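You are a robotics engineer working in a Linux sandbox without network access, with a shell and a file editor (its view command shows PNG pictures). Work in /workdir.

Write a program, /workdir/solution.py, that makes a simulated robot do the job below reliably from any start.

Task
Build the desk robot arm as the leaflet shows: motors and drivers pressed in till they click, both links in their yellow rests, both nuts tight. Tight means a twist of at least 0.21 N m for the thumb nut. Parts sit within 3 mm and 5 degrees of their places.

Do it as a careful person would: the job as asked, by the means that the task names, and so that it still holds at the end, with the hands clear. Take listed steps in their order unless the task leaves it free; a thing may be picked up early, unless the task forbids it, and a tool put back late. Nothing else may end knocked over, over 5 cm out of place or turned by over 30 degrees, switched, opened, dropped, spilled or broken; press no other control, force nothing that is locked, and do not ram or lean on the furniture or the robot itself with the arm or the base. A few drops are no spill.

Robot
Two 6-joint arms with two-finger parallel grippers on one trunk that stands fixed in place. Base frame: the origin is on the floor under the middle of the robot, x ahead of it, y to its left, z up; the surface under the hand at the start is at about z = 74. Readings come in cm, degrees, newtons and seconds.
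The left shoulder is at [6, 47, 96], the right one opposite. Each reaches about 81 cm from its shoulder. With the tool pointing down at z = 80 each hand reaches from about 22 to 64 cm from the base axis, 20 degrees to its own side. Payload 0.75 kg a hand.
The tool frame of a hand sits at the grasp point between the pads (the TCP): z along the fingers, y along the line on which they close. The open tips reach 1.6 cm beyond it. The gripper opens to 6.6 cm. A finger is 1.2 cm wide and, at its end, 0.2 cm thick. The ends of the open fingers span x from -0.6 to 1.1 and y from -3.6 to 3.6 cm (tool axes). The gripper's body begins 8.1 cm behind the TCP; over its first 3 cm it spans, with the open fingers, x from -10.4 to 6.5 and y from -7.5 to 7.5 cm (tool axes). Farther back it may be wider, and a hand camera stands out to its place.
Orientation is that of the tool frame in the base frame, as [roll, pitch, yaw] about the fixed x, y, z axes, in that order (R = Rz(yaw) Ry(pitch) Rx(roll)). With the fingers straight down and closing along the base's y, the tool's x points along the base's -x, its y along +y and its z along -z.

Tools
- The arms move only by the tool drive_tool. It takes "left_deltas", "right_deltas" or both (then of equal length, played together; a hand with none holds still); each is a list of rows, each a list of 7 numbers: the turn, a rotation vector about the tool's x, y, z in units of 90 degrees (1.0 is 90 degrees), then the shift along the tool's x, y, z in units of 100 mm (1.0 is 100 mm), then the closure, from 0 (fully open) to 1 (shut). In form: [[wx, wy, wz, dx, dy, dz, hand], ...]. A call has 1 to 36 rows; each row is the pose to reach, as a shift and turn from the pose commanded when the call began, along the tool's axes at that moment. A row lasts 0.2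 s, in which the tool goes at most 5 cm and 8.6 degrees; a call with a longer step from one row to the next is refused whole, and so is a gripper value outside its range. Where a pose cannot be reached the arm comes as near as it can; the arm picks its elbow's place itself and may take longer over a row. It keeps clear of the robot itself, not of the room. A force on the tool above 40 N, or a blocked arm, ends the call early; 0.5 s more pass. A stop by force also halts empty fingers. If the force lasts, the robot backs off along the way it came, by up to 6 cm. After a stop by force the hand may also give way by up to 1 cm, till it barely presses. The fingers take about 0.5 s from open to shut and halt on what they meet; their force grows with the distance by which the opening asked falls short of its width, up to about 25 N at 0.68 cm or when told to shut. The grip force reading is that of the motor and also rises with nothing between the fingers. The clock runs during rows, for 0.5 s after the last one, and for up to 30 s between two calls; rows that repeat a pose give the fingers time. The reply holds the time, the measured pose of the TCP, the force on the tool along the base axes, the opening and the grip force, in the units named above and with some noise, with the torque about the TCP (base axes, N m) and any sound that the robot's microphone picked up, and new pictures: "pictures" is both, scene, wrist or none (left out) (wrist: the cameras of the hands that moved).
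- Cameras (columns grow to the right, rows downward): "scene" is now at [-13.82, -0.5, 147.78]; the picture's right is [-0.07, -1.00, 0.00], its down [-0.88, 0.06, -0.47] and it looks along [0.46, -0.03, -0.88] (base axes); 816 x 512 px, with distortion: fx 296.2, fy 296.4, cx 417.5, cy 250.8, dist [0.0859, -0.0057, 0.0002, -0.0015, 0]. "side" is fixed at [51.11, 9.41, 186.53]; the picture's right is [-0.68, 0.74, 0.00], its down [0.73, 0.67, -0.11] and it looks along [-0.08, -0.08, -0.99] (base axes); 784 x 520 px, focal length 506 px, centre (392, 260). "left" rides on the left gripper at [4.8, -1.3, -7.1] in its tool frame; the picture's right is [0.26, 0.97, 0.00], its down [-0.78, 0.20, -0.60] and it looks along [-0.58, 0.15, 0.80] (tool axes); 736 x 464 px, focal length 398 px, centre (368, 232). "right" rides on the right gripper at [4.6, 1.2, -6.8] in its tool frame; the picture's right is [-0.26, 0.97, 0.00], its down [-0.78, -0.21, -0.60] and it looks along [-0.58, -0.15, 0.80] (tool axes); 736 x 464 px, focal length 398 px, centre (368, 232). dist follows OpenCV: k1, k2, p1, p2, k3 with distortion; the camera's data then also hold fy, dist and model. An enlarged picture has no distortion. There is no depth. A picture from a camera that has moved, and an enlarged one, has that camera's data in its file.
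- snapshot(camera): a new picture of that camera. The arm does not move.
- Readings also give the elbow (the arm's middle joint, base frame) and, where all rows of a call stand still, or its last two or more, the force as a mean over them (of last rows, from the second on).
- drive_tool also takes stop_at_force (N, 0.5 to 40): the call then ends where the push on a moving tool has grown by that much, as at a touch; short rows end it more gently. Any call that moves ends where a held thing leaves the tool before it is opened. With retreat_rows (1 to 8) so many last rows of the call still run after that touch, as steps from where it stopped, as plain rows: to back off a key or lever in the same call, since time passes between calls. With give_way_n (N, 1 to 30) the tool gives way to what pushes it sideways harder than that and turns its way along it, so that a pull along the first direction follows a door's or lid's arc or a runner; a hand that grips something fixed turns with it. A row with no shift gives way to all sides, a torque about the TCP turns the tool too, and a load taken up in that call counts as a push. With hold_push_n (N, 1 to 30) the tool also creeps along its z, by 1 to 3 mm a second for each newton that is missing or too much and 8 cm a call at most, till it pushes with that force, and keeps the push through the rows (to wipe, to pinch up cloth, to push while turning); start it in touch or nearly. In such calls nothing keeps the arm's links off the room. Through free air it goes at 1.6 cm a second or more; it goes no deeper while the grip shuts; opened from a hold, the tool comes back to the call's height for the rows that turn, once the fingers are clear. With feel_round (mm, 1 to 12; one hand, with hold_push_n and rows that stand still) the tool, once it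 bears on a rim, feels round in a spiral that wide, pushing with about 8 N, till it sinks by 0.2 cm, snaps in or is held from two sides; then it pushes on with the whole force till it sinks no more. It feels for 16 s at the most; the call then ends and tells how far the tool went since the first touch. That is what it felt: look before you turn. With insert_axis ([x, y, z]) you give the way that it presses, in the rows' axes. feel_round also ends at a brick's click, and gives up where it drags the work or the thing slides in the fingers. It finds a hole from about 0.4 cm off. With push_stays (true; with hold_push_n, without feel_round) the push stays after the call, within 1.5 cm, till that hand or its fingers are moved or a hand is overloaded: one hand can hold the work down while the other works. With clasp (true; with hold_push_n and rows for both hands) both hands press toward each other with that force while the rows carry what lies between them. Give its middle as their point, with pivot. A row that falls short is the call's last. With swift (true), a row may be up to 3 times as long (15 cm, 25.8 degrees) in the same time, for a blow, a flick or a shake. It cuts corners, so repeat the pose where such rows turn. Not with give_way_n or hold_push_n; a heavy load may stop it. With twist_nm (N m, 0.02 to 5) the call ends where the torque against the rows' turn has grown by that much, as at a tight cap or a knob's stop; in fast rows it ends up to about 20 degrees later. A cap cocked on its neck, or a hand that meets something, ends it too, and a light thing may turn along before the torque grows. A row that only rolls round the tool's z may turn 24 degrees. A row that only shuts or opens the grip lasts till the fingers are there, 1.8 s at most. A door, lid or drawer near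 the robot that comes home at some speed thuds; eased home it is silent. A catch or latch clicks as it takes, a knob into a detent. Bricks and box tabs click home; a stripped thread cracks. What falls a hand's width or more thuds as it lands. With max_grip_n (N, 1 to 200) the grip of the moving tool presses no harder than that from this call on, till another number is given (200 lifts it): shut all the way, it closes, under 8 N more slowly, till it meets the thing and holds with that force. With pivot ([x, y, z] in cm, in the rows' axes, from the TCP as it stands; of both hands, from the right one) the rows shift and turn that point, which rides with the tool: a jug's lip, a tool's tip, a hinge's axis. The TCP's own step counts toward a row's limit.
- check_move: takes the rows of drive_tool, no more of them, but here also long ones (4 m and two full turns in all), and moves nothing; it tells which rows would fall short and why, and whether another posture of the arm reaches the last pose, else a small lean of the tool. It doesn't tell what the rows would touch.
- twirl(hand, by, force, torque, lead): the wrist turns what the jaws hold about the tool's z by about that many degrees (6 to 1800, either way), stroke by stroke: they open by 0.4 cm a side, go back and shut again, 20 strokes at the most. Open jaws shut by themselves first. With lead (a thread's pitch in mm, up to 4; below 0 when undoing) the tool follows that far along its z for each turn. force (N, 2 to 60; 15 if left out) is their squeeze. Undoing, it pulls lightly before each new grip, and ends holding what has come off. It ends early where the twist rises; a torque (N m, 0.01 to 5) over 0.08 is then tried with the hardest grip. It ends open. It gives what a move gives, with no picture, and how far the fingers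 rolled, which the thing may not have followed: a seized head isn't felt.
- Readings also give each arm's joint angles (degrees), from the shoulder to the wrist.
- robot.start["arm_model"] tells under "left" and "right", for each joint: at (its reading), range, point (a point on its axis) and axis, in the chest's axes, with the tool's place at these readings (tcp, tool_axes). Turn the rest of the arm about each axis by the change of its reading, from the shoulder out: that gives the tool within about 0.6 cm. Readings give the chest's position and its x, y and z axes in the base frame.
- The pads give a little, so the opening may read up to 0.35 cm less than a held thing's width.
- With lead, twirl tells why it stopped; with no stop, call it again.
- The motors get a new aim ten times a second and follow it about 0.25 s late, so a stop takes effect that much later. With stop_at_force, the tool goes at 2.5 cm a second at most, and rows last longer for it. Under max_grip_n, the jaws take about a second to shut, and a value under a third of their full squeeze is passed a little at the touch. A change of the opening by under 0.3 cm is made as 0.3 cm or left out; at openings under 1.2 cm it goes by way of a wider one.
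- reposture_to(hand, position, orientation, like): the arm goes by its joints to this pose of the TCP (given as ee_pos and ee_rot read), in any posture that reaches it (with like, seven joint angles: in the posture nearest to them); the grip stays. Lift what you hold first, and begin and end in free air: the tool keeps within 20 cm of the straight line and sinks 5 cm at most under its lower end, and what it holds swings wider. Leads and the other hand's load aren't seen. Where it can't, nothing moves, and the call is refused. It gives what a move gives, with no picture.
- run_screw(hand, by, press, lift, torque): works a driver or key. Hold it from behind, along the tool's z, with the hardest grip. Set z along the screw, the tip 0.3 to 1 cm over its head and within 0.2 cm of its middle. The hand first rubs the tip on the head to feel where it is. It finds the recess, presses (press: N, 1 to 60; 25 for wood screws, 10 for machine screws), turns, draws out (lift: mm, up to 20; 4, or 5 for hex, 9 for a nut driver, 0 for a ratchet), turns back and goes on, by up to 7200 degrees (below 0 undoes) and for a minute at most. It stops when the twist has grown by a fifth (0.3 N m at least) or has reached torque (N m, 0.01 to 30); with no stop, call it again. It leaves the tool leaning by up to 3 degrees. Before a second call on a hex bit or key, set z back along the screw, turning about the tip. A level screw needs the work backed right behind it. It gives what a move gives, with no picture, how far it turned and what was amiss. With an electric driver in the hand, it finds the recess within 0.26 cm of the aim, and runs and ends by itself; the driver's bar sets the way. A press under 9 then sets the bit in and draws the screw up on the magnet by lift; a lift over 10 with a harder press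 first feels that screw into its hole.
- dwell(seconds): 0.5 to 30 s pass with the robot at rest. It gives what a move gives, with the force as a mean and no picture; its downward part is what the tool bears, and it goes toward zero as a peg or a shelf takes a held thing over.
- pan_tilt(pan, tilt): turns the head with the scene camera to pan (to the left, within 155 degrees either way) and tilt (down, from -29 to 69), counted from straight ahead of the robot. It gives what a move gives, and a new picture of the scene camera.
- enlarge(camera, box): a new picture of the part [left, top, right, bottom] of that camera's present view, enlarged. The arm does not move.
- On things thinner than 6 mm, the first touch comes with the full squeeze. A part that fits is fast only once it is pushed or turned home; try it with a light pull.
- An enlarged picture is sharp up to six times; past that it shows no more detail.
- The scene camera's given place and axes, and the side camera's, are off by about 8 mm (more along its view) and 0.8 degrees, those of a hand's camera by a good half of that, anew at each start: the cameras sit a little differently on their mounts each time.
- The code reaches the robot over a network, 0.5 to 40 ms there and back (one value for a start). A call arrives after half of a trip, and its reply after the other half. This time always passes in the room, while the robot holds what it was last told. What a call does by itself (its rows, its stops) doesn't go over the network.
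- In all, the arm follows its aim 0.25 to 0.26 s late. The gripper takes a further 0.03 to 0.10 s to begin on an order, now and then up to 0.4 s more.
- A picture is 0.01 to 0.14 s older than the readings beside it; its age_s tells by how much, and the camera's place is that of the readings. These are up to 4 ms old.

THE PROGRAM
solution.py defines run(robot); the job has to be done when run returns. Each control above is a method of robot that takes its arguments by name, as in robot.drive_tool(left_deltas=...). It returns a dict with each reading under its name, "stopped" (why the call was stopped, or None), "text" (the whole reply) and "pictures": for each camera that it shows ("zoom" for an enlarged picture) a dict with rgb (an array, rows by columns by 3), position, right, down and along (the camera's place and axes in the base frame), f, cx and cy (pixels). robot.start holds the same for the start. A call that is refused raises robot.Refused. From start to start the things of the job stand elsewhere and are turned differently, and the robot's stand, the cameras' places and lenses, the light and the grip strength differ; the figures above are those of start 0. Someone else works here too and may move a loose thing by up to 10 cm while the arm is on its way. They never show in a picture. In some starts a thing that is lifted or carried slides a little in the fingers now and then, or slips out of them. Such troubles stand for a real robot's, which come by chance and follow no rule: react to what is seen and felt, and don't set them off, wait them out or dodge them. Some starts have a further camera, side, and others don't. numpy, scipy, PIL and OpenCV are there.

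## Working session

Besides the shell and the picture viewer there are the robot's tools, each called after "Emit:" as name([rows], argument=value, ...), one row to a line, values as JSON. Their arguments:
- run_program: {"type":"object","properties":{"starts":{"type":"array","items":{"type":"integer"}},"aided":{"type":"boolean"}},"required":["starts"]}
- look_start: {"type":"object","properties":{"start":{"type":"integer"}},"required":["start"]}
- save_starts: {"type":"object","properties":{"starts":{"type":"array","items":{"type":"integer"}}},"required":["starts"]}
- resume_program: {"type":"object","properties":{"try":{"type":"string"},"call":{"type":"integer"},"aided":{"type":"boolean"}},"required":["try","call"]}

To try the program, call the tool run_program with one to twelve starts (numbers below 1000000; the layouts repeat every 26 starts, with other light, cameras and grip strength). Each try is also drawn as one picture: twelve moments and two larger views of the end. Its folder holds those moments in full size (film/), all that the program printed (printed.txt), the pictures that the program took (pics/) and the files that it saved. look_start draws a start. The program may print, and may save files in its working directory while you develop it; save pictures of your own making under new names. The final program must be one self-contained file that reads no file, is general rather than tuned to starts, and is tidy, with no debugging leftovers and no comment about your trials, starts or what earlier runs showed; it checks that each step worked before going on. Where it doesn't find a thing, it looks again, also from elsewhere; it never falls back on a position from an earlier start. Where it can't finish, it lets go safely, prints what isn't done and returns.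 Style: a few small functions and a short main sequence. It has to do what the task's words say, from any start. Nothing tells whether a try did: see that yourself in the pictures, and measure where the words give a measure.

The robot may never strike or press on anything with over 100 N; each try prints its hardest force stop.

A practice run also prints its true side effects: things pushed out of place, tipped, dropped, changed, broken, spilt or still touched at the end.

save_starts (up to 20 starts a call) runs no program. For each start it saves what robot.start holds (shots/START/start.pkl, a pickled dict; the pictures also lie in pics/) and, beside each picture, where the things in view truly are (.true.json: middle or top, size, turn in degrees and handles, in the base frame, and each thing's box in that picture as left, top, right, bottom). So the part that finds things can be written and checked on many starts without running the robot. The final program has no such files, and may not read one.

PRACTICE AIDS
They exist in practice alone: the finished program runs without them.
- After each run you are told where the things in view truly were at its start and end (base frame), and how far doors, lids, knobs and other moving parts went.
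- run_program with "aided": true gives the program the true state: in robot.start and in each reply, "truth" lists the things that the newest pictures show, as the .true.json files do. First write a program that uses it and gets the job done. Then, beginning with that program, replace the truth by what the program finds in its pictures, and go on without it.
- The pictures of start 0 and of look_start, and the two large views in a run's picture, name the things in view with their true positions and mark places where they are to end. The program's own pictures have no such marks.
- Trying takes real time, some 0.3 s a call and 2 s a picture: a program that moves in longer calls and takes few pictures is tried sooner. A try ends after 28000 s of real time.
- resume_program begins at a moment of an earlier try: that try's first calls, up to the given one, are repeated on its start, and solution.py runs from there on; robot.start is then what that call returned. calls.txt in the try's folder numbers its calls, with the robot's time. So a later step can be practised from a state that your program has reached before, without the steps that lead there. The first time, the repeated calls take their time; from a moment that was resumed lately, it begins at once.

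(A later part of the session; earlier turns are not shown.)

```bash
cd /workdir; cat src/a_geom.py src/b_edges.py
```

```text
from collections import namedtuple

import cv2
import numpy as np
from scipy.optimize import least_squares
from scipy.spatial import ConvexHull
from scipy.spatial.transform import Rotation

RAD = np.pi / 180
X, Y, UP = np.eye(3)
DOWN = np.diag([-1.0, 1.0, -1.0])
TABLE = 74.0


def turn(axis, degrees):
    return cv2.Rodrigues(np.asarray(axis, float) * degrees * RAD)[0]


def pose(place=(0, 0, 0), yaw=0.0, axes=None):
    T = np.eye(4)
    T[:3, :3] = turn(UP, yaw) if axes is None else axes
    T[:3, 3] = place
    return T


def inv(T):
    return pose(-T[:3, :3].T @ T[:3, 3], axes=T[:3, :3].T)


def apply(T, points):
    return np.asarray(points, float) @ T[:3, :3].T + T[:3, 3]


def twist(v):
    """The pose for a shift v[:3] (cm) and a rotation vector v[3:] (radians)."""
    return pose(v[:3], axes=cv2.Rodrigues(np.array(v[3:], float))[0])


def untwist(T):
    return np.r_[T[:3, 3], Rotation.from_matrix(T[:3, :3]).as_rotvec()]


def unit(v):
    v = np.asarray(v, float)
    return v / np.maximum(np.linalg.norm(v, axis=-1, keepdims=True), 1e-9)


def wrap(angle, period=360.0):
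    return (angle + period / 2) % period - period / 2


def yaw_of(T):
    return np.degrees(np.arctan2(T[1, 0], T[0, 0]))


def lean_of(T):
    return np.degrees(np.arccos(np.clip(T[2, 2], -1, 1)))


def ring(r, z, n=24, at=(0, 0), start=0.0):
    a = np.radians(start + np.arange(n) * 360 / n)
    return np.c_[at[0] + r * np.cos(a), at[1] + r * np.sin(a), np.full(n, z)]


def rect(x, y, z, at=(0, 0)):
    return np.array([[at[0] + i * x / 2, at[1] + j * y / 2, z] for i, j in ((1, 1), (-1, 1), (-1, -1), (1, -1))])
# ---------------------------------------------------------------- fitting shapes to pictures

class Shape:
    """Edges to look for in a picture, and the convex lumps that hide them and take up room."""

    def __init__(self):
        self.edges = np.zeros((0, 7))
        self.lumps = []
        self.faces = []

    def add(self, points, tangents, radius=0.0):
        self.edges = np.r_[self.edges, np.c_[points, tangents, np.broadcast_to(radius, len(points))]]

    def line(self, a, b, n, radius=0.0):
        """A straight edge or, with a radius, one outline of a rod about that line."""
        a, b = np.array(a, float), np.array(b, float)
        along = (np.arange(n)[:, None] + 0.8) / (n + 0.6)
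        self.add(a + along * (b - a), np.tile(unit(b - a), (n, 1)), radius)

    def loop(self, corners, step, radius=0.0):
        for a, b in zip(corners, np.roll(corners, -1, 0)):
            self.line(a, b, int(np.ceil(np.linalg.norm(b - a) / step)), radius)

    def circle(self, r, z, n, at=(0, 0)):
        self.add(ring(r, z, n, at), ring(1, 0, n, start=90))

    def sides(self, r, low, high, n, at=(0, 0)):
        self.line((*at, low), (*at, high), n, r)
        self.line((*at, high), (*at, low), n, r)

    def lump(self, *corners):
        corners = np.vstack(corners)
        self.lumps.append(corners)
        self.faces.append(np.unique(ConvexHull(corners).equations.round(5), axis=0))

    def drum(self, r, low, high, at=(0, 0), top=None):
        self.lump(ring(r, low, 24, at), ring(top or r, high, 24, at))

    def join(self, other, T, edges=True):
        if edges:
            self.add(apply(T, other.edges[:, :3]), other.edges[:, 3:6] @ T[:3, :3].T, other.edges[:, 6])
        self.lumps += [apply(T, lump) for lump in other.lumps]
        self.faces += [faces @ inv(T) for faces in other.faces]
        return self

    def hides(self, eye, points, slack=0.03):
        hidden = np.zeros(len(points), bool)
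        for faces in self.faces:
            near = faces[:, :3] @ eye + faces[:, 3] + slack
            far = points @ faces[:, :3].T + faces[:, 3] + slack
            cut = near / (near - far + 1e-12)
            enter = np.where((near > 0) & (far <= 0), cut, 0).max(1)
            leave = np.where((near <= 0) & (far > 0), cut, 1).min(1)
            hidden |= (enter < leave) & ~((near > 0) & (far > 0)).any(1)
        return hidden


def sample(image, pixels):
    grid = (pixels.reshape(len(pixels), -1, 2) - 0.5).astype(np.float32)
    values = [cv2.remap(image, rows, None, cv2.INTER_LINEAR, borderMode=cv2.BORDER_REPLICATE)
              for rows in np.array_split(grid, len(grid) // 30000 + 1)]
    return np.concatenate(values).reshape(*pixels.shape[:-1], -1)


def camera_pose(picture):
    axes = np.array([picture["right"], picture["down"], picture["along"]], float).T
    return pose(picture["position"], axes=Rotation.from_matrix(axes).as_matrix())


class View:
    """A picture with the pose of its camera and a mask of the pixels that are not to be used."""

    def __init__(self, picture, camera):
        self.rgb = np.asarray(picture["rgb"], np.float32)
        self.rgb = self.rgb * np.float32(140 / max(np.percentile(self.rgb[::4, ::4], 75), 20))
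        self.smooth = cv2.GaussianBlur(self.rgb, (0, 0), 0.7)
        self.focal = float(picture["f"])
        self.centre = np.array([picture["cx"], picture["cy"]], float)
        self.camera = camera
        self.mask = np.zeros(self.rgb.shape[:2], np.uint8)
        self.fields = {}

    def project(self, points):
        local = apply(inv(self.camera), points)
        return self.centre + self.focal * local[..., :2] / np.maximum(local[..., 2:], 0.3)

    def cover(self, shape, T, margin=4):
        for lump in shape.lumps:
            hull = cv2.convexHull(self.project(apply(T, lump)).round().astype(np.int32))
            cv2.fillConvexPoly(self.mask, hull, 1)
            cv2.polylines(self.mask, [hull], True, 1, 2 * margin)

    def shows(self, pixels):
        size = np.array(self.mask.shape[::-1])
        column, row = np.moveaxis(np.clip(pixels, 0, size - 1).astype(int), -1, 0)
        return ((pixels > 3) & (pixels < size - 3)).all(-1) & (self.mask[row, column] == 0)

    def outline(self, shape, T):
        """The edge points that should show: in the shape's frame, as pixels, and their normals there."""
        eye = apply(inv(T), self.camera[:3, 3])
        points, tangents, radius = np.split(shape.edges, [3, 6], 1)
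        sight = np.cross(np.cross(tangents, points - eye), tangents)
        sine = np.clip(radius / np.linalg.norm(sight, axis=1, keepdims=True), -1, 1)
        points = points + radius * (np.sqrt(1 - sine ** 2) * np.cross(unit(sight), tangents) - sine * unit(sight))
        pixels = self.project(apply(T, points))
        keep = self.shows(pixels)
        keep[keep] = ~shape.hides(eye, points[keep])
        points, pixels = points[keep], pixels[keep]
        along = unit(self.project(apply(T, points + 1e-3 * tangents[keep])) - pixels)
        return points, pixels, along[:, ::-1] * [-1, 1]

    def field(self, blur):
        """How strongly, and in which direction, an edge runs near each pixel."""
        if blur not in self.fields:
            image = cv2.GaussianBlur(self.rgb, (0, 0), 1.0)
            x, y = cv2.Sobel(image, -1, 1, 0) / 8, cv2.Sobel(image, -1, 0, 1) / 8
            field = np.dstack([(x * x - y * y).mean(2), 2 * (x * y).mean(2)])
            field /= (x * x + y * y).mean(2)[..., None] + 16
            self.fields[blur] = cv2.GaussianBlur(field * (self.mask == 0)[..., None], (0, 0), blur)
        return self.fields[blur]

    def nearest_edges(self, pixels, normals, reach):
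        """How far along each normal the likeliest edge lies, and whether there is one."""
        steps = np.arange(-reach - 1, reach + 1.01, 0.5)
        across = (normals[:, ::-1] * [1, -1])[:, None, None] * np.array([[-1.2], [0], [1.2]])
        profile = sample(self.smooth, (pixels[:, None] + steps[:, None] * normals[:, None])[:, :, None] + across).mean(2)
        slope = np.linalg.norm(profile[:, 2:] - profile[:, :-2], axis=2) / np.sqrt(3)
        before, peak, after, steps = slope[:, :-2], slope[:, 1:-1], slope[:, 2:], steps[2:-2]
        score = ((peak > before) & (peak >= after) & (peak > 2.5)) * np.sqrt(peak) * np.exp(-1.4 * (steps / reach) ** 2)
        best = np.arange(len(pixels)), score.argmax(1)
        bend = np.minimum(before[best] - 2 * peak[best] + after[best], -1e-6)
        return steps[best[1]] + 0.25 * (before[best] - after[best]) / bend, score[best] > 0


def slide(view, shape, T, reach, blur=1.5, step=2):
    """The score and pose after the shift across the picture that lays the shape best on its edges."""
    points, pixels, normals = view.outline(shape, T)
    if len(points) < 12:
        return 0.0, T
    steps = np.arange(-(reach // step), reach // step + 1) * step
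    shifts = np.stack(np.meshgrid(steps, steps), -1).reshape(-1, 2)
    doubled = np.c_[normals[:, 0] ** 2 - normals[:, 1] ** 2, 2 * normals[:, 0] * normals[:, 1]]
    scores = np.einsum("psk,pk->s", sample(view.field(blur), pixels[:, None] + shifts), doubled) / (len(points) + 12)
    depth = apply(inv(view.camera) @ T, points)[:, 2].mean()
    return scores.max(), pose(view.camera[:3, :2] @ shifts[scores.argmax()] * depth / view.focal) @ T


Fit = namedtuple("Fit", "pose share count information")


def refine(views, shape, T, spread, prior=None, reaches=(8, 6, 4, 3, 2, 2)):
    """Fit the pose to the edges. It may differ from prior by about spread (cm and degrees, own axes)."""
    prior = T if prior is None else prior
    stiffness = np.diag(1 / (np.array(spread) * [1, 1, 1, RAD, RAD, RAD]) ** 2)
    for reach in reaches:
        rows, misses, count = [np.zeros((0, 6))], [np.zeros(0)], 0
        for view in views:
            points, pixels, normals = view.outline(shape, T)
            if len(points):
                offsets, found = view.nearest_edges(pixels, normals, reach)
                seen = inv(view.camera) @ T
                local = apply(seen, points)
                pull = np.c_[normals, -(normals * local[:, :2]).sum(1) / local[:, 2]] * view.focal / local[:, 2:] @ seen[:3, :3]
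                rows.append(np.c_[pull, np.cross(points, pull)][found])
                misses.append(offsets[found])
                count += len(points)
        rows, misses = np.vstack(rows), np.concatenate(misses)
        step, drift = np.zeros(6), untwist(inv(prior) @ T)
        for _ in range(6):
            weighted = rows.T / (1 + (4 * (misses - rows @ step) / reach) ** 2) ** 1.5
            step = np.linalg.solve(weighted @ rows + stiffness, weighted @ misses - stiffness @ drift)
        T = T @ twist(step)
    return Fit(T, (abs(misses - rows @ step) < 1).sum() / max(count, 50), count, weighted @ rows + stiffness)
```

```bash
cd /workdir; cat src/c_models.py src/d_arm.py
```

```text
# ---------------------------------------------------------------- the kit and the hand (cm)

def socket(x, y, low, high, wall):
    shape = Shape()
    for a, b in zip(rect(x, y, low), np.roll(rect(x, y, low), 1, 0)):
        outer = np.array([a, b])
        inner = outer - np.sign(outer) * [wall, wall, 0]
        shape.lump(outer, inner, outer + UP * (high - low), inner + UP * (high - low - 0.25))
    shape.loop(rect(x, y, high), 0.4)
    return shape


def rest(height):
    shape = Shape()
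    shape.loop(rect(1.2, 4.39, -0.545), 0.45)
    shape.lump(rect(1.2, 4.39, -0.545), rect(1.2, 4.39, 0))
    shape.lump(rect(1.0, 1.2, 1.5 - height), rect(1.0, 1.2, -0.545))
    for i in (-1, 1):
        shape.line((0.6 * i, -1.85, 0), (0.6 * i, 1.85, 0), 8)
        shape.line((-0.6, 2.195 * i, 0.86), (0.6, 2.195 * i, 0.86), 3)
        shape.lump(rect(1.2, 0.35, 0, (0, 2.02 * i)), rect(1.2, 0.15, 0.86, (0, 2.12 * i)))
        for j in (-1, 1):
            shape.line((0.6 * j, 2.195 * i, -0.545), (0.6 * j, 2.195 * i, 0.86), 3)
    return shape


def base_shape():
    shape, post, cup = Shape(), (-8.49, -3.0), (11.36, -2.5)
    shape.loop(rect(28.79, 12.79, 0.877), 0.7, 0.605)
    shape.lump(rect(30, 14, 0.1), rect(30, 14, 1.12), rect(29.27, 13.27, 1.48))
    shape.loop(rect(9.51, 3.96, 1.56, (1.38, -4.6)), 0.45)
    shape.circle(1.835, 3.92, 40, post)
    shape.circle(1.865, 1.48, 30, post)
    shape.sides(1.865, 1.48, 3.92, 6, post)
    shape.drum(1.835, 1.48, 3.92, post)
    shape.sides(0.49, 3.92, 8.08, 10, post)
    shape.drum(0.49, 3.92, 8.08, post)
    shape.drum(0.38, 8.08, 9.3, post)
    shape.circle(0.3, 9.4, 12, post)
    shape.join(socket(3.5, 3.5, 1.48, 1.98, 0.27), pose((-12.11, -3.0, 0)))
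    shape.loop(rect(2.96, 2.96, 1.73, (-12.11, -3.0)), 0.4)
    for x in (-1.21, 3.97):
        shape.join(socket(2.28, 2.87, 1.56, 2.23, 0.3), pose((x, -4.6, 0)))
        shape.loop(rect(2.28, 2.87, 1.56, (x, -4.6)), 0.45)
        shape.loop(rect(1.68, 2.27, 1.56, (x, -4.6)), 0.45)
    for r, z in ((1.75, 1.83), (1.75, 1.48), (1.33, 1.48)):
        shape.circle(r, z, 24, cup)
    outer, inner = ring(1.75, 1.48, 12, cup), ring(1.33, 1.48, 12, cup)
    for i in range(12):
        wall = np.array([outer[i], outer[i - 1], inner[i], inner[i - 1]])
        shape.lump(wall, wall + 0.35 * UP)
    shape.join(rest(4.85), pose((0.88, 2.29, 4.85), 30))
    return shape.join(rest(8.38), pose((8.37, -0.88, 8.38), -30))


def fingers(opening):
    """The two fingers in the tool frame."""
    shape = Shape()
    sections = ((1.62, 0.795, -0.205, 0, 0.165), (-2.5, 1.625, -1.695, 0.415, 1.985),
                (-3.4, 2.6, -2.1, 0.5, 2.45), (-6, 2.9, -3, 0.7, 2.7))
    for side in (1, -1):
        tip, middle, knee, root = (np.array([[x, side * (opening / 2 + y), z] for x, y in
                                             ((front, inner), (back, inner), (back, outer), (front, outer))])
                                   for z, front, back, inner, outer in sections)
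        shape.line(tip[0], tip[1], 8)
        shape.line(tip[0], tip[3], 2)
        shape.line(tip[1], middle[1], 16)
        shape.line(tip[3], middle[3], 16)
        shape.lump(tip, middle)
        shape.lump(middle, knee, root)
    return shape


def turned(circles, drums):
    """A round part from its rims (radius, height) and its drums (radius, from, to; a cone with a top radius)."""
    shape = Shape()
    for r, z in circles:
        shape.circle(r, z, int(14 + 16 * r))
    for r, low, high, *top in drums:
        shape.drum(r, low, high, (0, 0), *top)
        if not top:
            shape.sides(r, low, high, int(2 + 3 * (high - low)))
    return shape


def gear(teeth, root, tip, hub, top, bore):
    shape = turned([(hub - 0.05, top), (bore, top), (hub, 0.8)], [(hub, 0.8, top)])
    shape.drum(tip, 0, 0.8)
    for k in range(teeth):
        for side in (-1, 1):
            flank = np.c_[np.linspace(root, tip, 3), side * np.array([0.165, 0.145, 0.06]), [0.8] * 3]
            flank = apply(pose(yaw=k * 360 / teeth), flank)
            shape.line(flank[0], flank[1], 1)
            shape.line(flank[1], flank[2], 1)
    return shape


def motor(top):
    shape = turned([(1.1, top + 0.22), (0.17, top + 1.7)], [(0.25, top + 0.3, top + 1.6)])
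    shape.drum(1.05, top, top + 0.22)
    shape.lump(rect(2.72, 2.72, 0.05), rect(2.72, 2.72, top - 0.05))
    for side, z in ((2.7, top - 0.06), (2.77, top - 0.51), (2.73, 0.55), (2.79, 0.11)):
        shape.loop(rect(side, side, z), 0.4)
    for x, y, _ in rect(2.32, 2.32, 0):
        shape.sides(0.23, 0.7, top - 0.7, 4, (x, y))
    return shape


def driver():
    shape = Shape()
    for x, y, low, high in ((1.58, 2.18, 0.02, 0.84), (1.8, 2.4, 0.84, 0.98), (1.26, 1.8, 0.98, 2.4)):
        shape.lump(rect(x, y, low), rect(x, y, high))
        shape.loop(rect(x, y, high if x < 1.5 else low), 0.25)
        if high - low > 0.5:
            for corner in rect(x, y, low + 0.1):
                shape.line(corner, corner + (high - low - 0.2) * UP, 3)
    shape.loop(rect(1.8, 2.4, 0.98), 0.3)
    return shape


def link(length):
    """A link with its hexagon at the origin and its other end on the x axis."""
    shape, arc = Shape(), ring(1, 0, 28, start=90)[:15]
    for z in (0.01, 1.36):
        for side, x in ((1, 0), (-1, length)):
            shape.add(side * 1.78 * arc + (x, 0, z), np.cross(UP, arc))
            shape.line((0, side * 1.78, z), (length, side * 1.78, z), 26)
    shape.lump(*(side * 1.78 * arc + (x, 0, z) for side, x in ((1, 0), (-1, length)) for z in (0, 1.36)))
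    shape.loop(ring(1.13, 2.1, 6), 0.3)
    shape.loop(ring(1.13, 1.38, 6), 0.4)
    shape.lump(ring(1.13, 2.1, 6), ring(1.13, 1.38, 6))
    shape.circle(0.52, 2.1, 18)
    return shape


def upper_link():
    post = turned([(1.5, 2.75), (1.59, 1.4), (0.3, 8.0)], [(1.59, 1.4, 2.72), (0.49, 2.75, 6.7), (0.39, 6.8, 7.9)])
    shape = link(12).join(post, pose((12, 0, 0)))
    shape.loop(rect(2.97, 2.97, 1.66, (8.39, 0)), 0.4)
    return shape.join(socket(3.44, 3.44, 1.4, 1.88, 0.25), pose((8.39, 0, 0)))


def forearm():
    shape = link(11)
    shape.circle(0.84, 1.4, 26, (11, 0))
    return shape


def block():
    shape = Shape()
    shape.loop(rect(5, 5, 3.1), 0.5)
    shape.loop(rect(5, 5, 0), 0.5)
    shape.lump(rect(5, 5, 0), rect(5, 5, 3.1))
    for corner in rect(5, 5, 0):
        shape.line(corner, corner + 3.1 * UP, 5)
    return shape


def slab(x, y, z):
    shape = Shape()
    shape.lump(rect(x, y, 0), rect(x, y, z))
    return shape


def leaflet():
    """The leaflet, leaning back from the middle of its foot."""
    shape, slope = Shape(), pose(axes=turn(Y, -60))
    shape.loop(apply(slope, rect(30, 42.3, 0.2, (15, 0))), 0.6)
    shape.lump(apply(slope, rect(7, 42.3, 0, (3.5, 0))), apply(slope, rect(7, 42.3, 0.3, (3.5, 0))))
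    for x in np.arange(8.5, 30, 3):
        shape.lump(apply(slope, rect(3, 42.2, 0, (x, 0))), apply(slope, rect(3, 42.2, 0.3, (x, 0))))
    return shape


def hand_body():
    shape = Shape()
    for x, y, at, near, far in ((7, 16, 0, -7.7, -13), (9, 10, 0, -13, -24), (4.4, 6.4, 5, -6, -12.5), (8, 8, -6.9, -8.1, -17.5)):
        shape.lump(rect(x, y, near, (at, 0)), rect(x, y, far, (at, 0)))
    return shape


# Hue, saturation and brightness, from and to, in a picture in which the table is a grey of brightness 1.
WHITE, DARK = [((-30, 0, 1.14), (330, 0.28, 9))], [((-30, 0, 0), (330, 0.35, 0.68))]
RED, ORANGE, WOOD, BRASS, GREEN, BLUE, PURPLE = ([((low, 0.35, 0.15), (high, 1, 9))] for low, high in
                                                 ((-15, 11), (11, 28), (20, 35), (32, 55), (110, 175), (200, 240), (255, 300)))

# period: the turn after which a thing looks the same. A grip's frame lies between the fingertips, which close along its y.
Kind = namedtuple("Kind", "name shape colours period grips", defaults=((),))
Grip = namedtuple("Grip", "frame width")


def across(width, height, x=0.0, yaws=(0,)):
    return [Grip(pose((x, 0, height), yaw), width) for yaw in yaws]


BASE = Kind("base", base_shape(), DARK, 360)
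LEAFLET = Kind("leaflet", leaflet(), WHITE + DARK, 70)
BLOCK = Kind("block", block(), WOOD, 90)
UPPER_LINK = Kind("upper link", upper_link(), ORANGE, 360, across(3.56, 0.35, 1.2, (0, 180)))
FOREARM = Kind("forearm link", forearm(), WHITE, 360, across(3.56, 0.35, 1.5, (0, 180)))
LARGE_GEAR = Kind("large gear", gear(24, 2.15, 2.6, 1.39, 1.8, 0.58), WHITE, 15, across(2.78, 1.0))
SMALL_GEAR = Kind("small gear", gear(12, 0.95, 1.4, 0.69, 1.7, 0.28), BLUE, 30, across(1.38, 1.0))
TALL_MOTOR = Kind("tall motor", motor(4.6), DARK, 90, across(2.8, 2.6))
SHORT_MOTOR = Kind("short motor", motor(3.2), DARK, 90, across(2.8, 1.6))
DRIVER = Kind("driver", driver(), PURPLE, 180, across(1.8, 1.25) + across(1.26, 1.25, 0, (90,)))
BEARING = Kind("bearing", turned([(1.24, 0.9), (0.78, 0.9), (0.54, 0.86), (1.48, 0.84), (1.48, 0.06)],
                                 [(1.48, 0.05, 0.88)]), DARK, 15, across(2.96, 0.3))
CUP = Kind("cup", turned([(1.29, 0.03), (0.89, 1.3), (0.88, 2.29), (0.54, 2.4)],
                         [(1.28, 0, 0.85, 0.7), (0.89, 1.3, 2.38)]), GREEN, 15, across(1.75, 1.55))
BUSH = Kind("bush", turned([(0.77, 0.04), (1.18, 1.43), (1.14, 2.38), (0.47, 2.4)],
                           [(0.79, 0, 1.43), (1.18, 1.43, 2.38)]), RED, 15, across(2.36, 1.7))
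NUT = Kind("nut", turned([(1.41, 0.55), (1.32, 1.6), (0.51, 1.6)],
                         [(0.8, 0, 0.5), (1.41, 0.55, 1.55)]), BRASS, 15, across(2.8, 0.75))
ROD = Kind("rod", turned([(0.98, 10.11), (0.98, 11.59)],
                         [(0.4, 0.1, 10.11), (0.98, 10.11, 11.55)]), DARK, 15, across(1.92, 10.5))
PEDESTAL = Kind("pedestal", None, None, 15, across(3.7, 0))
SHELF = Kind("rest", None, None, 180, across(4.4, 0) + across(1.2, 0, 0, (90,)))

# A seat lies on the base or on the part of an earlier step. Its part meets it this high (entry) above its place.
Step = namedtuple("Step", "kind parent seat entry")
STEPS = {
    "cup": Step(CUP, "base", pose((11.36, -2.5, 1.5)), 0.4),
    "first driver": Step(DRIVER, "base", pose((-1.21, -4.6, 1.56)), 0.7),
    "second driver": Step(DRIVER, "base", pose((3.97, -4.6, 1.56)), 0.7),
    "shoulder bearing": Step(BEARING, "base", pose((-8.49, -3, 3.92)), 5.5),
    "tall motor": Step(TALL_MOTOR, "base", pose((-12.11, -3, 1.5)), 0.5),
    "upper link": Step(UPPER_LINK, "base", pose((-8.49, -3, 4.83), 30), 4.6),
    "shoulder small gear": Step(SMALL_GEAR, "tall motor", pose((0, 0, 4.8), 15), 1.5),
    "shoulder large gear": Step(LARGE_GEAR, "upper link", pose((0, 0, 1.4)), 3.2),
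    "shoulder nut": Step(NUT, "upper link", pose((0, 0, 3.2)), 1.4),
    "elbow bearing": Step(BEARING, "upper link", pose((12, 0, 2.73)), 5.3),
    "short motor": Step(SHORT_MOTOR, "upper link", pose((8.39, 0, 1.4)), 0.5),
    "forearm link": Step(FOREARM, "upper link", pose((12, 0, 3.6), -60), 4.4),
    "elbow small gear": Step(SMALL_GEAR, "short motor", pose((0, 0, 3.4), 15), 1.5),
    "elbow large gear": Step(LARGE_GEAR, "forearm link", pose((0, 0, 1.4)), 3.0),
    "elbow nut": Step(NUT, "forearm link", pose((0, 0, 3.2)), 1.2),
    "bush": Step(BUSH, "forearm link", pose((11, 0, 0)), 1.4),
    "rod": Step(ROD, "bush", pose((0, 0, -6)), 8.4),
}
# ---------------------------------------------------------------- the arms

class Arm:
    """One arm. Its poses are true ones: the readings, corrected by the offsets that calibrate() finds."""

    PLAY = np.array([0.15, 1.1, 0.35, 0.12, 0.2, 0.13])

    def __init__(self, robot, side):
        self.robot, self.side = robot, side
        model = robot.start["arm_model"][side]
        shoulder, elbow, wrist, tcp = np.array([*(model["point"][i] for i in (1, 3, 5)), model["tcp"]])
        self.shoulder = shoulder + np.round(robot.start["chest position"], 1)
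        self.upper, self.fore, self.hand = np.linalg.norm([elbow - shoulder, wrist - elbow, tcp - wrist], axis=1)
        bend = np.degrees(np.arccos((elbow - shoulder)[2] / self.upper)) - model["at"][1]
        self.limits = np.array(model["range"])[[0, 1, 3, 4, 5, 6]] + np.array([[0, bend, -bend, 0, 0, 0]]).T
        self.offsets, self.slack, self.lead = np.zeros((3, 6))
        self.closure, self.held = 0.0, None
        self.read(robot.start)
        self.mount = self.given_mount = inv(self.tool) @ camera_pose(robot.start["pictures"][side])

    def forward(self, q):
        plane = turn(UP, q[0])
        fore = plane @ turn(Y, q[1] + q[2])
        axes = fore @ turn(UP, q[3]) @ turn(Y, q[4]) @ turn(UP, q[5])
        upper = plane @ turn(Y, q[1])[:, 2]
        return pose(self.shoulder + self.upper * upper + self.fore * fore[:, 2] + self.hand * axes[:, 2], axes=axes)

    def inverse(self, T):
        x, y, z = T[:3, 3] - self.hand * T[:3, 2] - self.shoulder
        cosine = (x * x + y * y + z * z - self.upper ** 2 - self.fore ** 2) / (2 * self.upper * self.fore)
        waist, elbow = np.arctan2(y, x), np.arccos(np.clip(cosine, -1, 1))
        lift = np.arctan2(np.hypot(x, y), z) - np.arctan2(self.fore * np.sin(elbow), self.upper + self.fore * np.cos(elbow))
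        R = (turn(UP, waist / RAD) @ turn(Y, (lift + elbow) / RAD)).T @ T[:3, :3]
        return np.degrees([waist, lift, elbow, np.arctan2(R[1, 2], R[0, 2]), np.arccos(R[2, 2]), np.arctan2(R[2, 1], -R[2, 0])])

    def leeway(self, T):
        """By how many degrees the joints stay clear of their ends and of a stretched elbow or wrist."""
        q = self.inverse(T) - self.offsets
        return min(self.limits[1, 1] - q[1], q[2] - 14, q[2] + self.offsets[2] - 14, q[4] - 12,
                   self.limits[4, 1] - q[4], 120 - abs(q[3]), self.limits[5, 1] - 3 - abs(q[5]))

    def read(self, reply):
        self.reply = reply
        axes = Rotation.from_euler("xyz", reply[self.side + "_ee_rot"], degrees=True).as_matrix()
        self.joints = self.inverse(pose(reply[self.side + "_ee_pos"], axes=axes))
        self.opening = reply[self.side + "_opening"]

    @property
    def tool(self):
        return self.forward(self.joints + self.offsets)

    def rows(self, path):
        """The rows for these poses. Each joint is led by the lag that its friction gives it."""
        start = aim = self.forward(self.joints + self.lead)
        before, rows = self.joints + self.lead - self.slack, []
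        for T in path:
            q = self.inverse(T) - self.offsets
            self.slack = np.clip(self.slack + (q - before) * self.PLAY / 0.04, -self.PLAY, self.PLAY)
            for aim in self.line(aim, self.forward(q + self.slack), 4.1):
                step = untwist(inv(start) @ aim)
                rows.append([*map(float, step[3:] / (90 * RAD)), *map(float, step[:3] / 10), self.closure])
            before = q
        return rows, before + self.slack

    def drive(self, rows, aim, touching=False, **options):
        """Run the rows and note how far the command now leads the joints; in touch, that is what presses."""
        self.read(self.robot.drive_tool(**{self.side + "_deltas": rows}, pictures="none", **options))
        self.lead = aim - self.joints
        if self.reply["stopped"] or "hold_push_n" in options:
            self.slack, self.lead = np.zeros((2, 6))
        elif not touching:
            self.slack = self.lead = np.clip(self.lead, -self.PLAY, self.PLAY)
        return self.reply["stopped"]

    def line(self, a, b, pace):
        shift, spin = b[:3, 3] - a[:3, 3], Rotation.from_matrix(a[:3, :3].T @ b[:3, :3]).as_rotvec(degrees=True)
        n = int(max(np.linalg.norm(shift) / pace, np.linalg.norm(spin) / (2 * pace))) + 1
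        return [pose(a[:3, 3] + shift * i / n, axes=a[:3, :3] @ turn(spin, i / n)) for i in range(1, n + 1)]

    def sweep(self, a, b, pace):
        """Poses from a to b along which the wrist goes straight and the hand turns as its joints allow."""
        p, q = self.inverse(a), self.inverse(b)
        wrists = [T[:3, 3] - self.hand * T[:3, 2] for T in (a, b)]
        leans = [Rotation.from_matrix((turn(UP, j[0]) @ DOWN).T @ T[:3, :3] @ turn(UP, -j[5])).as_rotvec() for T, j in ((a, p), (b, q))]
        for n in range(1, 200):
            path = []
            for k in np.arange(n + 1) / n:
                wrist = wrists[0] + k * (wrists[1] - wrists[0])
                waist = np.degrees(np.arctan2(*(wrist - self.shoulder)[1::-1]))
                axes = turn(UP, waist) @ DOWN @ turn(leans[0] + k * (leans[1] - leans[0]), 1 / RAD) @ turn(UP, p[5] + k * (q[5] - p[5]))
                path.append(pose(wrist + self.hand * axes[:, 2], axes=axes))
            if all(len(self.line(u, v, pace)) == 1 for u, v in zip(path, path[1:])):
                return path[1:]

    def follow(self, path, **options):
        for first in range(0, len(path), 18):
            if self.drive(*self.rows(path[first:first + 18]), **options):
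                break
        return self.reply["stopped"]

    def move(self, goal, pace=2.0, **options):
        return self.follow(self.line(self.forward(self.joints + self.lead - self.slack + self.offsets), goal, pace), **options)

    def miss(self, goal):
        error = untwist(inv(self.tool) @ goal)
        return np.linalg.norm(error[:3]) + 4 * np.linalg.norm(error[3:])

    def settle(self, goal, within=0.15):
        for _ in range(5):
            if self.miss(goal) < within:
                break
            self.move(goal, 0.7)

    def grip(self, opening, **options):
        self.closure = float(np.clip(1 - opening / 6.6, 0, 1))
        self.drive([[0, 0, 0, 0, 0, 0, self.closure]] * 2, self.joints + self.lead, **options)

    def look(self):
        """A new view of the hand's camera, with the fingers masked."""
        aim = self.joints + self.lead
        self.read(self.robot.dwell(seconds=0.5))
        picture = self.robot.snapshot(camera=self.side)["pictures"][self.side]
        self.joints = self.inverse(camera_pose(picture) @ inv(self.given_mount))
        self.lead = aim - self.joints
        view = View(picture, self.tool @ self.mount)
        view.cover(fingers(self.opening), self.tool)
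        return view

    def find_mount(self, picture):
        """Correct the camera's place on the hand by where the fingers show."""
        shape, spread = fingers(self.opening), (0.5, 0.5, 0.5, 0.25, 0.25, 0.25)
        dark = View(picture, np.eye(4))
        dark.rgb, dark.smooth = np.clip(dark.rgb, 40, 110), np.clip(dark.smooth, 40, 110)
        given = inv(self.mount)
        T = max((slide(dark, shape, pose(unit(given[:3, 3]) * d) @ given, 90, 3, 3) for d in np.arange(-2.1, 2.2, 0.3)),
                key=lambda found: found[0])[1]
        T = refine([dark], shape, T, spread, given, (8, 6, 4)).pose
        fit = refine([View(picture, np.eye(4))], shape, T, spread, given, (3, 2, 2))
        self.mount = inv(fit.pose)
        return fit
```

```bash
cd /workdir; cat src/e_calib.py src/f_find.py; cat exp/common.py exp/drag2.py; cat dev/build.py dev/lib.py dev/t_find.py
```

```text
FREE = (3, 3, 3, 6, 6, 6)


def upright(place, yaw=0.0, lean=0.0):
    """A tool pose whose camera looks toward yaw, with the fingers leaning that way from straight down."""
    return pose(place, axes=turn(UP, yaw) @ turn(Y, -lean) @ DOWN)


def bearing_to(arm, place):
    return np.degrees(np.arctan2(place[1] - arm.shoulder[1], place[0] - arm.shoulder[0]))


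def fit_arms(arms, sightings, base):
    """Find the joint offsets and camera mounts with which all sightings show one base lying on the table."""
    mounts = [arm.mount for arm in arms]

    def placed(x):
        return pose((*x[:2], TABLE), x[2])

    def misses(x):
        errors = [(x[:3] - [*base[:2, 3], yaw_of(base)]) / 10]
        for arm, mount, own in zip(arms, mounts, x[3:].reshape(-1, 12)):
            errors += [own[:6] / 3, own[6:9] / 0.03, own[9:] / 0.004]
            for _, joints, fit in (s for s in sightings if s[0] is arm):
                seen = inv(arm.forward(joints + own[:6]) @ mount @ twist(own[6:])) @ placed(x)
                doubt = 0.25 * np.linalg.inv(fit.information) + np.diag([0.03] * 3 + [0.0015] * 3) ** 2
                errors.append(np.linalg.solve(np.linalg.cholesky(doubt), untwist(inv(fit.pose) @ seen)))
        return np.concatenate(errors)

    guess = np.r_[base[:2, 3], yaw_of(base), np.concatenate([np.r_[arm.offsets, np.zeros(6)] for arm in arms])]
    result = least_squares(misses, guess, loss="soft_l1", f_scale=2, x_scale="jac")
    for arm, own in zip(arms, result.x[3:].reshape(-1, 12)):
        arm.offsets = own[:6]
    return placed(result.x), result.x[3:].reshape(-1, 12)[:, 6:], result.fun


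def sight_base(view, shape, guess):
    starts = [slide(view, shape, pose(UP * lift) @ guess @ pose(yaw=yaw), 72, 2.5, 3)
              for yaw in (-8, -4, 0, 4, 8) for lift in (-1, 1)]
    starts.sort(key=lambda found: -found[0])
    fits = [refine([view], shape, T, FREE, reaches=(14, 10, 8, 6, 4, 3, 2, 2)) for _, T in starts[:4]]
    return max(fits, key=lambda fit: fit.share)


def calibrate(arms, base, park):
    shape, sightings = base_shape(), []
    for arm in arms:
        toward = bearing_to(arm, base[:3, 3])
        for roll, height, lean in ((0, 17, 0), (-55, 15, 0), (55, 15, 0), (0, 15, 22), (30, 24, -12), (-30, 24, 10)):
            goal = upright((0, 0, 0), toward + roll, lean)
            ray = (goal @ arm.mount)[:3, 2]
            eye = base[:3, 3] + ray * (height + 7) / ray[2]
            goal[:3, 3] = eye - (goal @ arm.mount)[:3, 3]
            for _ in range(25):
                goal[:2, 3] += unit(arm.shoulder[:2] - goal[:2, 3]) * (arm.leeway(goal) < 6)
            arm.follow(arm.sweep(arm.tool, goal, 3.2))
            view = arm.look()
            fit = sight_base(view, shape, base)
            if fit.share > 0.55 and fit.count > 150:
                sightings.append((arm, arm.joints, fit._replace(pose=inv(view.camera) @ fit.pose)))
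                base, tweaks, errors = fit_arms(arms, sightings, base)
        park(arm)
    for arm, tweak in zip(arms, tweaks):
        arm.mount = arm.mount @ twist(tweak)
    return base
# ---------------------------------------------------------------- finding things on the table

def overview(robot):
    """The whole table as one sharp view, put together from enlarged pieces of the head camera's picture."""
    whole = robot.pan_tilt(pan=0, tilt=49)["pictures"]["scene"]
    rgb, focal, centre = np.zeros((900, 2100, 3), np.uint8), 1150, np.array([1050, 420])
    half = whole["f"] * np.array([0.35, 0.22])
    for aim in ((-0.5, -0.13), (0.5, -0.13), (0, -0.13), (-0.6, 0.17), (0.6, 0.17), (0, 0.17)):
        middle = np.clip(whole["f"] * np.array(aim) + (whole["cx"], whole["cy"]), half, whole["rgb"].shape[1::-1] - half)
        piece = robot.enlarge(camera="scene", box=[*map(int, middle - half), *map(int, middle + half)])["pictures"]["zoom"]
        scale = focal / piece["f"]
        shift = centre - scale * np.array([piece["cx"], piece["cy"]]) + (scale - 1) / 2
        cv2.warpAffine(piece["rgb"], np.c_[scale * np.eye(2), shift], (2100, 900), rgb, cv2.INTER_CUBIC, cv2.BORDER_TRANSPARENT)
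    return View({"rgb": rgb, "f": focal, "cx": centre[0], "cy": centre[1]}, camera_pose(piece))


def read_table(view):
    """The view's colours relative to the bare table's, and the outline of the table in the view."""
    small = cv2.resize(view.rgb, None, fx=0.1, fy=0.1, interpolation=cv2.INTER_AREA)
    v, u = np.mgrid[-1:1:small.shape[0] * 1j, -1:1:small.shape[1] * 1j]
    terms = np.dstack([u ** i * v ** j for i in range(3) for j in range(3 - i)])
    middle = (abs(u) < 0.45) & (abs(v - 0.15) < 0.3)
    plain = np.median(small[middle], axis=0)
    for _ in range(8):
        labels = cv2.connectedComponents((abs(small / plain - 1).max(2) < 0.1).astype(np.uint8), connectivity=4)[1]
        bare = labels == 1 + np.bincount(labels[middle], minlength=2)[1:].argmax()
        plain = np.maximum(terms @ np.linalg.lstsq(terms[bare], small[bare], rcond=None)[0], 40).astype(np.float32)
    colours = cv2.cvtColor(view.smooth / cv2.resize(plain, view.mask.shape[::-1]), cv2.COLOR_RGB2HSV)
    colours[..., 0] = (colours[..., 0] + 30) % 360 - 30
    return colours, cv2.convexHull(np.argwhere(bare)[:, ::-1] * 10 + 5)[:, 0]


def on_table(view, pixels):
    rays = np.c_[(pixels - view.centre) / view.focal, np.ones(len(pixels))] @ view.camera[:3, :3].T
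    return view.camera[:3, 3] + rays * (TABLE - view.camera[2, 3]) / rays[:, 2:]


def scatter(corners, n, evenness):
    return np.random.default_rng(0).dirichlet(np.full(len(corners), evenness), n) @ corners


def likely_places(view, shade, kind):
    """Poses on the table in which the thing would fill a patch of its colour, with their scores."""
    body = max(kind.shape.lumps, key=lambda lump: np.ptp(lump[:, :2], axis=0).sum())
    middle, extent = body.mean(0) * [1, 1, 0], np.ptp(body[:, :2], axis=0)
    inside, rim, step = scatter(body - middle, 60, 2 / len(body)), Shape(), 0.3 + extent.max() / 50
    rim.loop(rect(*(extent + 4 * step), 0), 2 * step)
    spots = np.mgrid[18:86:step, -72:72:step, TABLE:TABLE + 1].reshape(3, -1).T
    spots = spots[sample(cv2.blur(shade, (21, 21)), view.project(spots + body[:, 2].mean() * UP))[:, 0] > 0.12]
    places = []
    for yaw in np.arange(-kind.period / 2, kind.period / 2, min(kind.period / 3, 15, 100 / extent.max())) if len(spots) else ():
        T = pose(yaw=yaw)
        front = rim.edges[apply(T, rim.edges[:, 3:6])[:, 1] < 0.3, :3]
        filled, spilt = (sample(shade, view.project(spots[:, None] + apply(T, p))).mean((1, 2)) for p in (inside, front))
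        match = filled - 0.6 * spilt
        for _ in range(3):
            best = spots[match.argmax()]
            places.append((match.max(), pose(best) @ T @ pose(-middle)))
            match = match * (np.linalg.norm(spots - best, axis=1) > 0.7 * extent.max())
    return sorted(places, key=lambda place: -place[0])[:24]


def search(view, colours, outline, kind):
    """The pose of the likeliest thing of this kind on the uncovered part of the table, or None."""
    shade = np.any([cv2.inRange(colours, *span) for span in kind.colours], axis=0) & (view.mask == 0)
    places = likely_places(view, cv2.blur(shade * cv2.fillConvexPoly(np.zeros(shade.shape, np.float32), outline, 1), (5, 5)), kind)
    places = [(match, *slide(view, kind.shape, T, 14)) for match, T in places if match > 0.3]
    fits = [(match, refine([view], kind.shape, T, (1, 1, 0.1, 0.3, 0.3, 8), pose((*T[:2, 3], TABLE), yaw_of(T)), (8, 5, 3, 2, 2)))
            for match, _, T in sorted(places, key=lambda place: -place[0] - 2 * place[1])[:8]]
    fits = [(match / 2 + fit.share, fit.pose) for match, fit in fits if match > 0.45 and fit.share > 0.55]
    return max(fits, key=lambda found: found[0], default=(0, None))[1]
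import pickle, time, signal
def watchdog(seconds):
    def ring_(*a): raise SystemExit('WATCHDOG')
    signal.signal(signal.SIGALRM, ring_); signal.alarm(seconds)
watchdog(900)
np.set_printoptions(precision=2, suppress=True, linewidth=200)
def truth(reply, name):
    return [pose((*t['centre'][:2], t['foot_top_z'][0]), t['yaw'] or 0) for t in reply.get('truth', []) if t['name'] == name]
def park(arm):
    g = np.sign(arm.shoulder[1])
    up = arm.tool.copy(); up[2, 3] = max(up[2, 3], 96)
    if up[2,3] > arm.tool[2,3] + 1 and arm.leeway(up) > 0: arm.move(up, 3)
    arm.follow(arm.sweep(arm.tool, upright((30, 52 * g, 104), 12 * g), 3.2))
def setup(robot):
    arms = [Arm(robot, s) for s in ('left', 'right')]
    for a in arms:
        a.find_mount(robot.start['pictures'][a.side]); park(a)
    base = truth(robot.start, 'arm base')[0]
    b = calibrate(arms, base, park)
    print('base', b[:3, 3], round(yaw_of(b), 2), 'truth', base[:3, 3], round(yaw_of(base), 1))
    pickle.dump((SIGHT, base, b), open('sight.pkl', 'wb'))
    return arms, b
def say(arm, tag=''):
    r = arm.reply; s = arm.side
    extra = [l for l in r['text'].split('\n') if not l.startswith(('left', 'right', 't:', 'chest', 'head', 'truth'))]
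    print(tag, arm.tool[:3, 3], 'F', r[s + '_wrist_force'], 'o', r[s + '_opening'], r[s + '_grip_force'], '|'.join(extra)[:300])
def hold(frame, lean):
    return frame @ upright((0, 0, 0), 0, lean) @ pose((-0.3, 0, -1.62))
def tiles(robot):
    r = robot.pan_tilt(pan=0, tilt=49); p = r['pictures']['scene']; out = []
    for v in (-0.13, 0.17):
        for u in (-0.55, 0, 0.55):
            c = np.array([p['cx'] + p['f'] * u * (1 + v * .6), p['cy'] + p['f'] * v]); h = p['f'] * np.array([0.35, 0.22])
            c = np.clip(c, h, np.array([816, 512]) - h)
            z = robot.enlarge(camera='scene', box=[int(k) for k in (*(c - h), *(c + h))])
            out.append(z['pictures']['zoom'])
    return dict(whole=p, tiles=out, truth=r.get('truth'))
def run(robot):
    arms = [Arm(robot, s) for s in ('left', 'right')]
    for a in arms:
        a.find_mount(robot.start['pictures'][a.side]); park(a)
    D = tiles(robot); pickle.dump(D, open('survey.pkl', 'wb'))
    base = calibrate(arms, truth(robot.start, 'arm base')[0], park)
    D['hand'] = []; D['base'] = base
    for a in arms:
        g = np.sign(a.shoulder[1])
        for p, yw, ln in (((36, 36, 92), -10, 0), ((34, 14, 91), -20, -12), ((50, 30, 90), -25, 15)):
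            a.follow(a.sweep(a.tool, upright(np.array(p) * [1, g, 1], yw * g, ln), 3.2)); v = a.look()
            D['hand'].append(dict(rgb=v.rgb.clip(0, 255).astype(np.uint8), f=v.focal, cx=v.centre[0], cy=v.centre[1], camera=v.camera, mask=v.mask))
        park(a)
    pickle.dump(D, open('survey.pkl', 'wb'))
    handles = [(pose((-8.49, -3, 2.3)), 15), (pose((8.37, -0.88, 8.38), -30), 90)]
    handles.sort(key=lambda h: -(base @ h[0])[1, 3])
    G = []
    for a, (H, period) in zip(arms, handles):
        F = base @ H; b = bearing_to(a, F[:3, 3]); k = round(wrap(b - yaw_of(F)) / period) * period
        F = F @ pose(yaw=k)
        if period == 90: F = pose(UP * (-0.3 if k % 180 == 0 else -1.3)) @ F
        ok = [l for l in range(20, 70, 3) if a.leeway(hold(F, l)) > 1 and a.leeway(pose(UP * 8) @ hold(F, l) @ pose((0, 0, -5))) > 0]
        print(a.side, period, k % 180, 'lean', ok[:1])
        if not ok: return
        G.append(hold(F, ok[0]))
    for a, g in zip(arms, G):
        a.follow(a.sweep(a.tool, pose(UP * 8) @ g @ pose((0, 0, -5)), 3.2)); a.move(g @ pose((0, 0, -5))); a.move(g); a.settle(g); a.grip(0)
    goal = pose((38, 0, 74), 90 * np.sign(yaw_of(base)))
    path = arms[0].line(base, goal, 0.5)
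    for first in range(0, len(path), 16):
        both = [a.rows([pose(-0.2 * UP) @ T @ inv(base) @ g for T in path[first:first + 16]]) for a, g in zip(arms, G)]
        n = max(len(r) for r, _ in both)
        r = robot.drive_tool(pictures='none', **{a.side + '_deltas': b[0] + b[0][-1:] * (n - len(b[0])) for a, b in zip(arms, both)})
        for a, b in zip(arms, both): a.read(r); a.lead = b[1] - a.joints
        print([(r[a.side + '_wrist_force'], a.opening) for a in arms], r['stopped'])
        if r['stopped']:
            for a in arms: a.lead = a.slack = np.zeros(6)
            break
    guess = [a.tool @ inv(g) @ base for a, g in zip(arms, G)]
    print('by hands', [T[:3, 3] for T in guess])
    for a in arms: a.move(a.tool, 0.5, touching=True)
    for a in arms: a.grip(6.6); a.move(a.tool @ pose((0, 0, -6))); a.move(pose(UP * 6) @ a.tool); park(a)
import sys,glob
parts=[open(f).read().strip('\n') for f in sorted(glob.glob('/workdir/src/*.py'))]
if len(sys.argv)>1:
    parts=[p for p in parts if '\ndef run(robot)' not in p or len(sys.argv)>2]
    parts+=[open(f'/workdir/exp/{n}.py').read().strip('\n') for n in ['common']+sys.argv[1:2]]
open('/workdir/solution.py','w').write('\n\n\n'.join(parts)+'\n')
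import glob,pickle,json,sys,os,time
for f in sorted(glob.glob('/workdir/src/*.py')): exec(compile(open(f).read(),f,'exec'))
np.set_printoptions(precision=2,suppress=True,linewidth=200)
from PIL import Image
class Fake:
    def __init__(s,n): s.start=pickle.load(open(f'/workdir/shots/{n}/start.pkl','rb'))
def overlay(view,shape,T,k=3,crop=True,R=2,flip=True):
    pts,uv,n=view.outline(shape,T)
    I=cv2.resize(np.clip(view.rgb,0,255).astype(np.uint8),None,fx=k,fy=k,interpolation=cv2.INTER_CUBIC)
    if len(uv)==0: return I[:200,:200]
    off,f=view.nearest_edges(uv,n,R)
    for p,g in zip(uv,f&(abs(off)<1)): cv2.circle(I,(int(p[0]*k-.5),int(p[1]*k-.5)),1,(0,255,255) if g else (255,0,255),-1)
    if crop:
        m=8 if crop is True else crop
        a=np.maximum((uv.min(0)-m)*k,0).astype(int); b=((uv.max(0)+m)*k).astype(int); I=I[a[1]:b[1],a[0]:b[0]]
    return np.ascontiguousarray(I[::-1,::-1]) if flip else I
def tile(ims,cols=2,out='/tmp/m.png',size=None,labels=None):
    if size: ims=[cv2.resize(i,None,fx=min(size[0]/i.shape[1],size[1]/i.shape[0]),fy=min(size[0]/i.shape[1],size[1]/i.shape[0]),interpolation=cv2.INTER_AREA) for i in ims]
    w=max(i.shape[1] for i in ims); h=max(i.shape[0] for i in ims); M=np.zeros((h*((len(ims)+cols-1)//cols),w*cols,3),np.uint8)
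    for k,i in enumerate(ims):
        M[k//cols*h:k//cols*h+i.shape[0],k%cols*w:k%cols*w+i.shape[1]]=i
        if labels: cv2.putText(M,str(labels[k]),(k%cols*w+3,k//cols*h+14),0,0.45,(255,255,0),1)
    Image.fromarray(M).save(out)
def stitch0(tiles):
    f,size,c=1150,(2100,900),np.array([1050,420.])
    out=np.zeros((size[1],size[0],3),np.uint8)
    for t in tiles:
        k=f/t['f']; M=np.array([[k,0,c[0]-k*t['cx']+(k-1)/2],[0,k,c[1]-k*t['cy']+(k-1)/2]])
        cv2.warpAffine(np.asarray(t['rgb']),M,size,out,cv2.INTER_CUBIC,cv2.BORDER_TRANSPARENT)
    return View(dict(rgb=out,f=f,cx=c[0],cy=c[1]),camera_pose(tiles[0]))
exec(open('/workdir/dev/lib.py').read())
NAMES={'arm base':BASE,'upper arm link':UPPER_LINK,'forearm link':FOREARM,'ball bearing':BEARING,'large gear':LARGE_GEAR,'small gear':SMALL_GEAR,'suction cup':CUP,'guide bush':BUSH,'lift rod':BLOCK,'tall motor':TALL_MOTOR,'short motor':SHORT_MOTOR,'thumb nut':NUT,'motor driver':DRIVER}
ims=[]
for f in sorted(glob.glob('runs/018*/survey.pkl')):
    t0=time.time(); D=pickle.load(open(f,'rb')); v=stitch0(D['tiles']); col,out=read_table(v)
    tr={}
    for t in D['truth']: tr.setdefault(NAMES[t['name']].name,[]).append(t)
    I=np.clip(v.rgb,0,255).astype(np.uint8).copy(); cv2.polylines(I,[out],True,(255,255,0),2); s=f[14:17]+' '
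    for k in (BASE,LEAFLET,BLOCK,UPPER_LINK,FOREARM,BUSH,CUP,NUT,NUT,DRIVER,DRIVER,SMALL_GEAR,SMALL_GEAR,LARGE_GEAR,LARGE_GEAR,TALL_MOTOR,SHORT_MOTOR,BEARING,BEARING,BEARING,SHORT_MOTOR,LARGE_GEAR,NUT):
        r=search(v,col,out,k)
        if r is None: s+=f'{k.name[:4]} - '; continue
        m,fit=r
        if k is BASE:
            t=tr['base'][0]; B=pose((*t['centre'][:2],74),t['yaw'])
            ft=refine([v],k.shape,fit.pose,(3,3,1,.8,.8,3),reaches=(3,2,2)); v.camera=B@inv(ft.pose)@v.camera; fit=ft._replace(pose=B)
        c=apply(fit.pose,(6 if k is UPPER_LINK else 5.5 if k is FOREARM else 0,0,0))
        e=min([np.hypot(*(c[:2]-t['centre'][:2])) for t in tr.get(k.name,[])] or [0])
        s+=f'{k.name[:4]} {m*100:.0f}/{fit.share*100:.0f}/{e:.1f} '
        for p in v.outline(k.shape,fit.pose)[1]: cv2.circle(I,(int(p[0]),int(p[1])),1,(0,255,255),-1)
        v.cover(k.shape,fit.pose,3)
        if k is BLOCK: v.cover(ROD.shape,fit.pose@pose(.4*UP),3)
    print(s,'%.1fs'%(time.time()-t0),on_table(v,out)[:,0].min().round(1)); ims.append(I[:,200:1900])
tile([ims[6],ims[8]],1,size=(1400,740))
```

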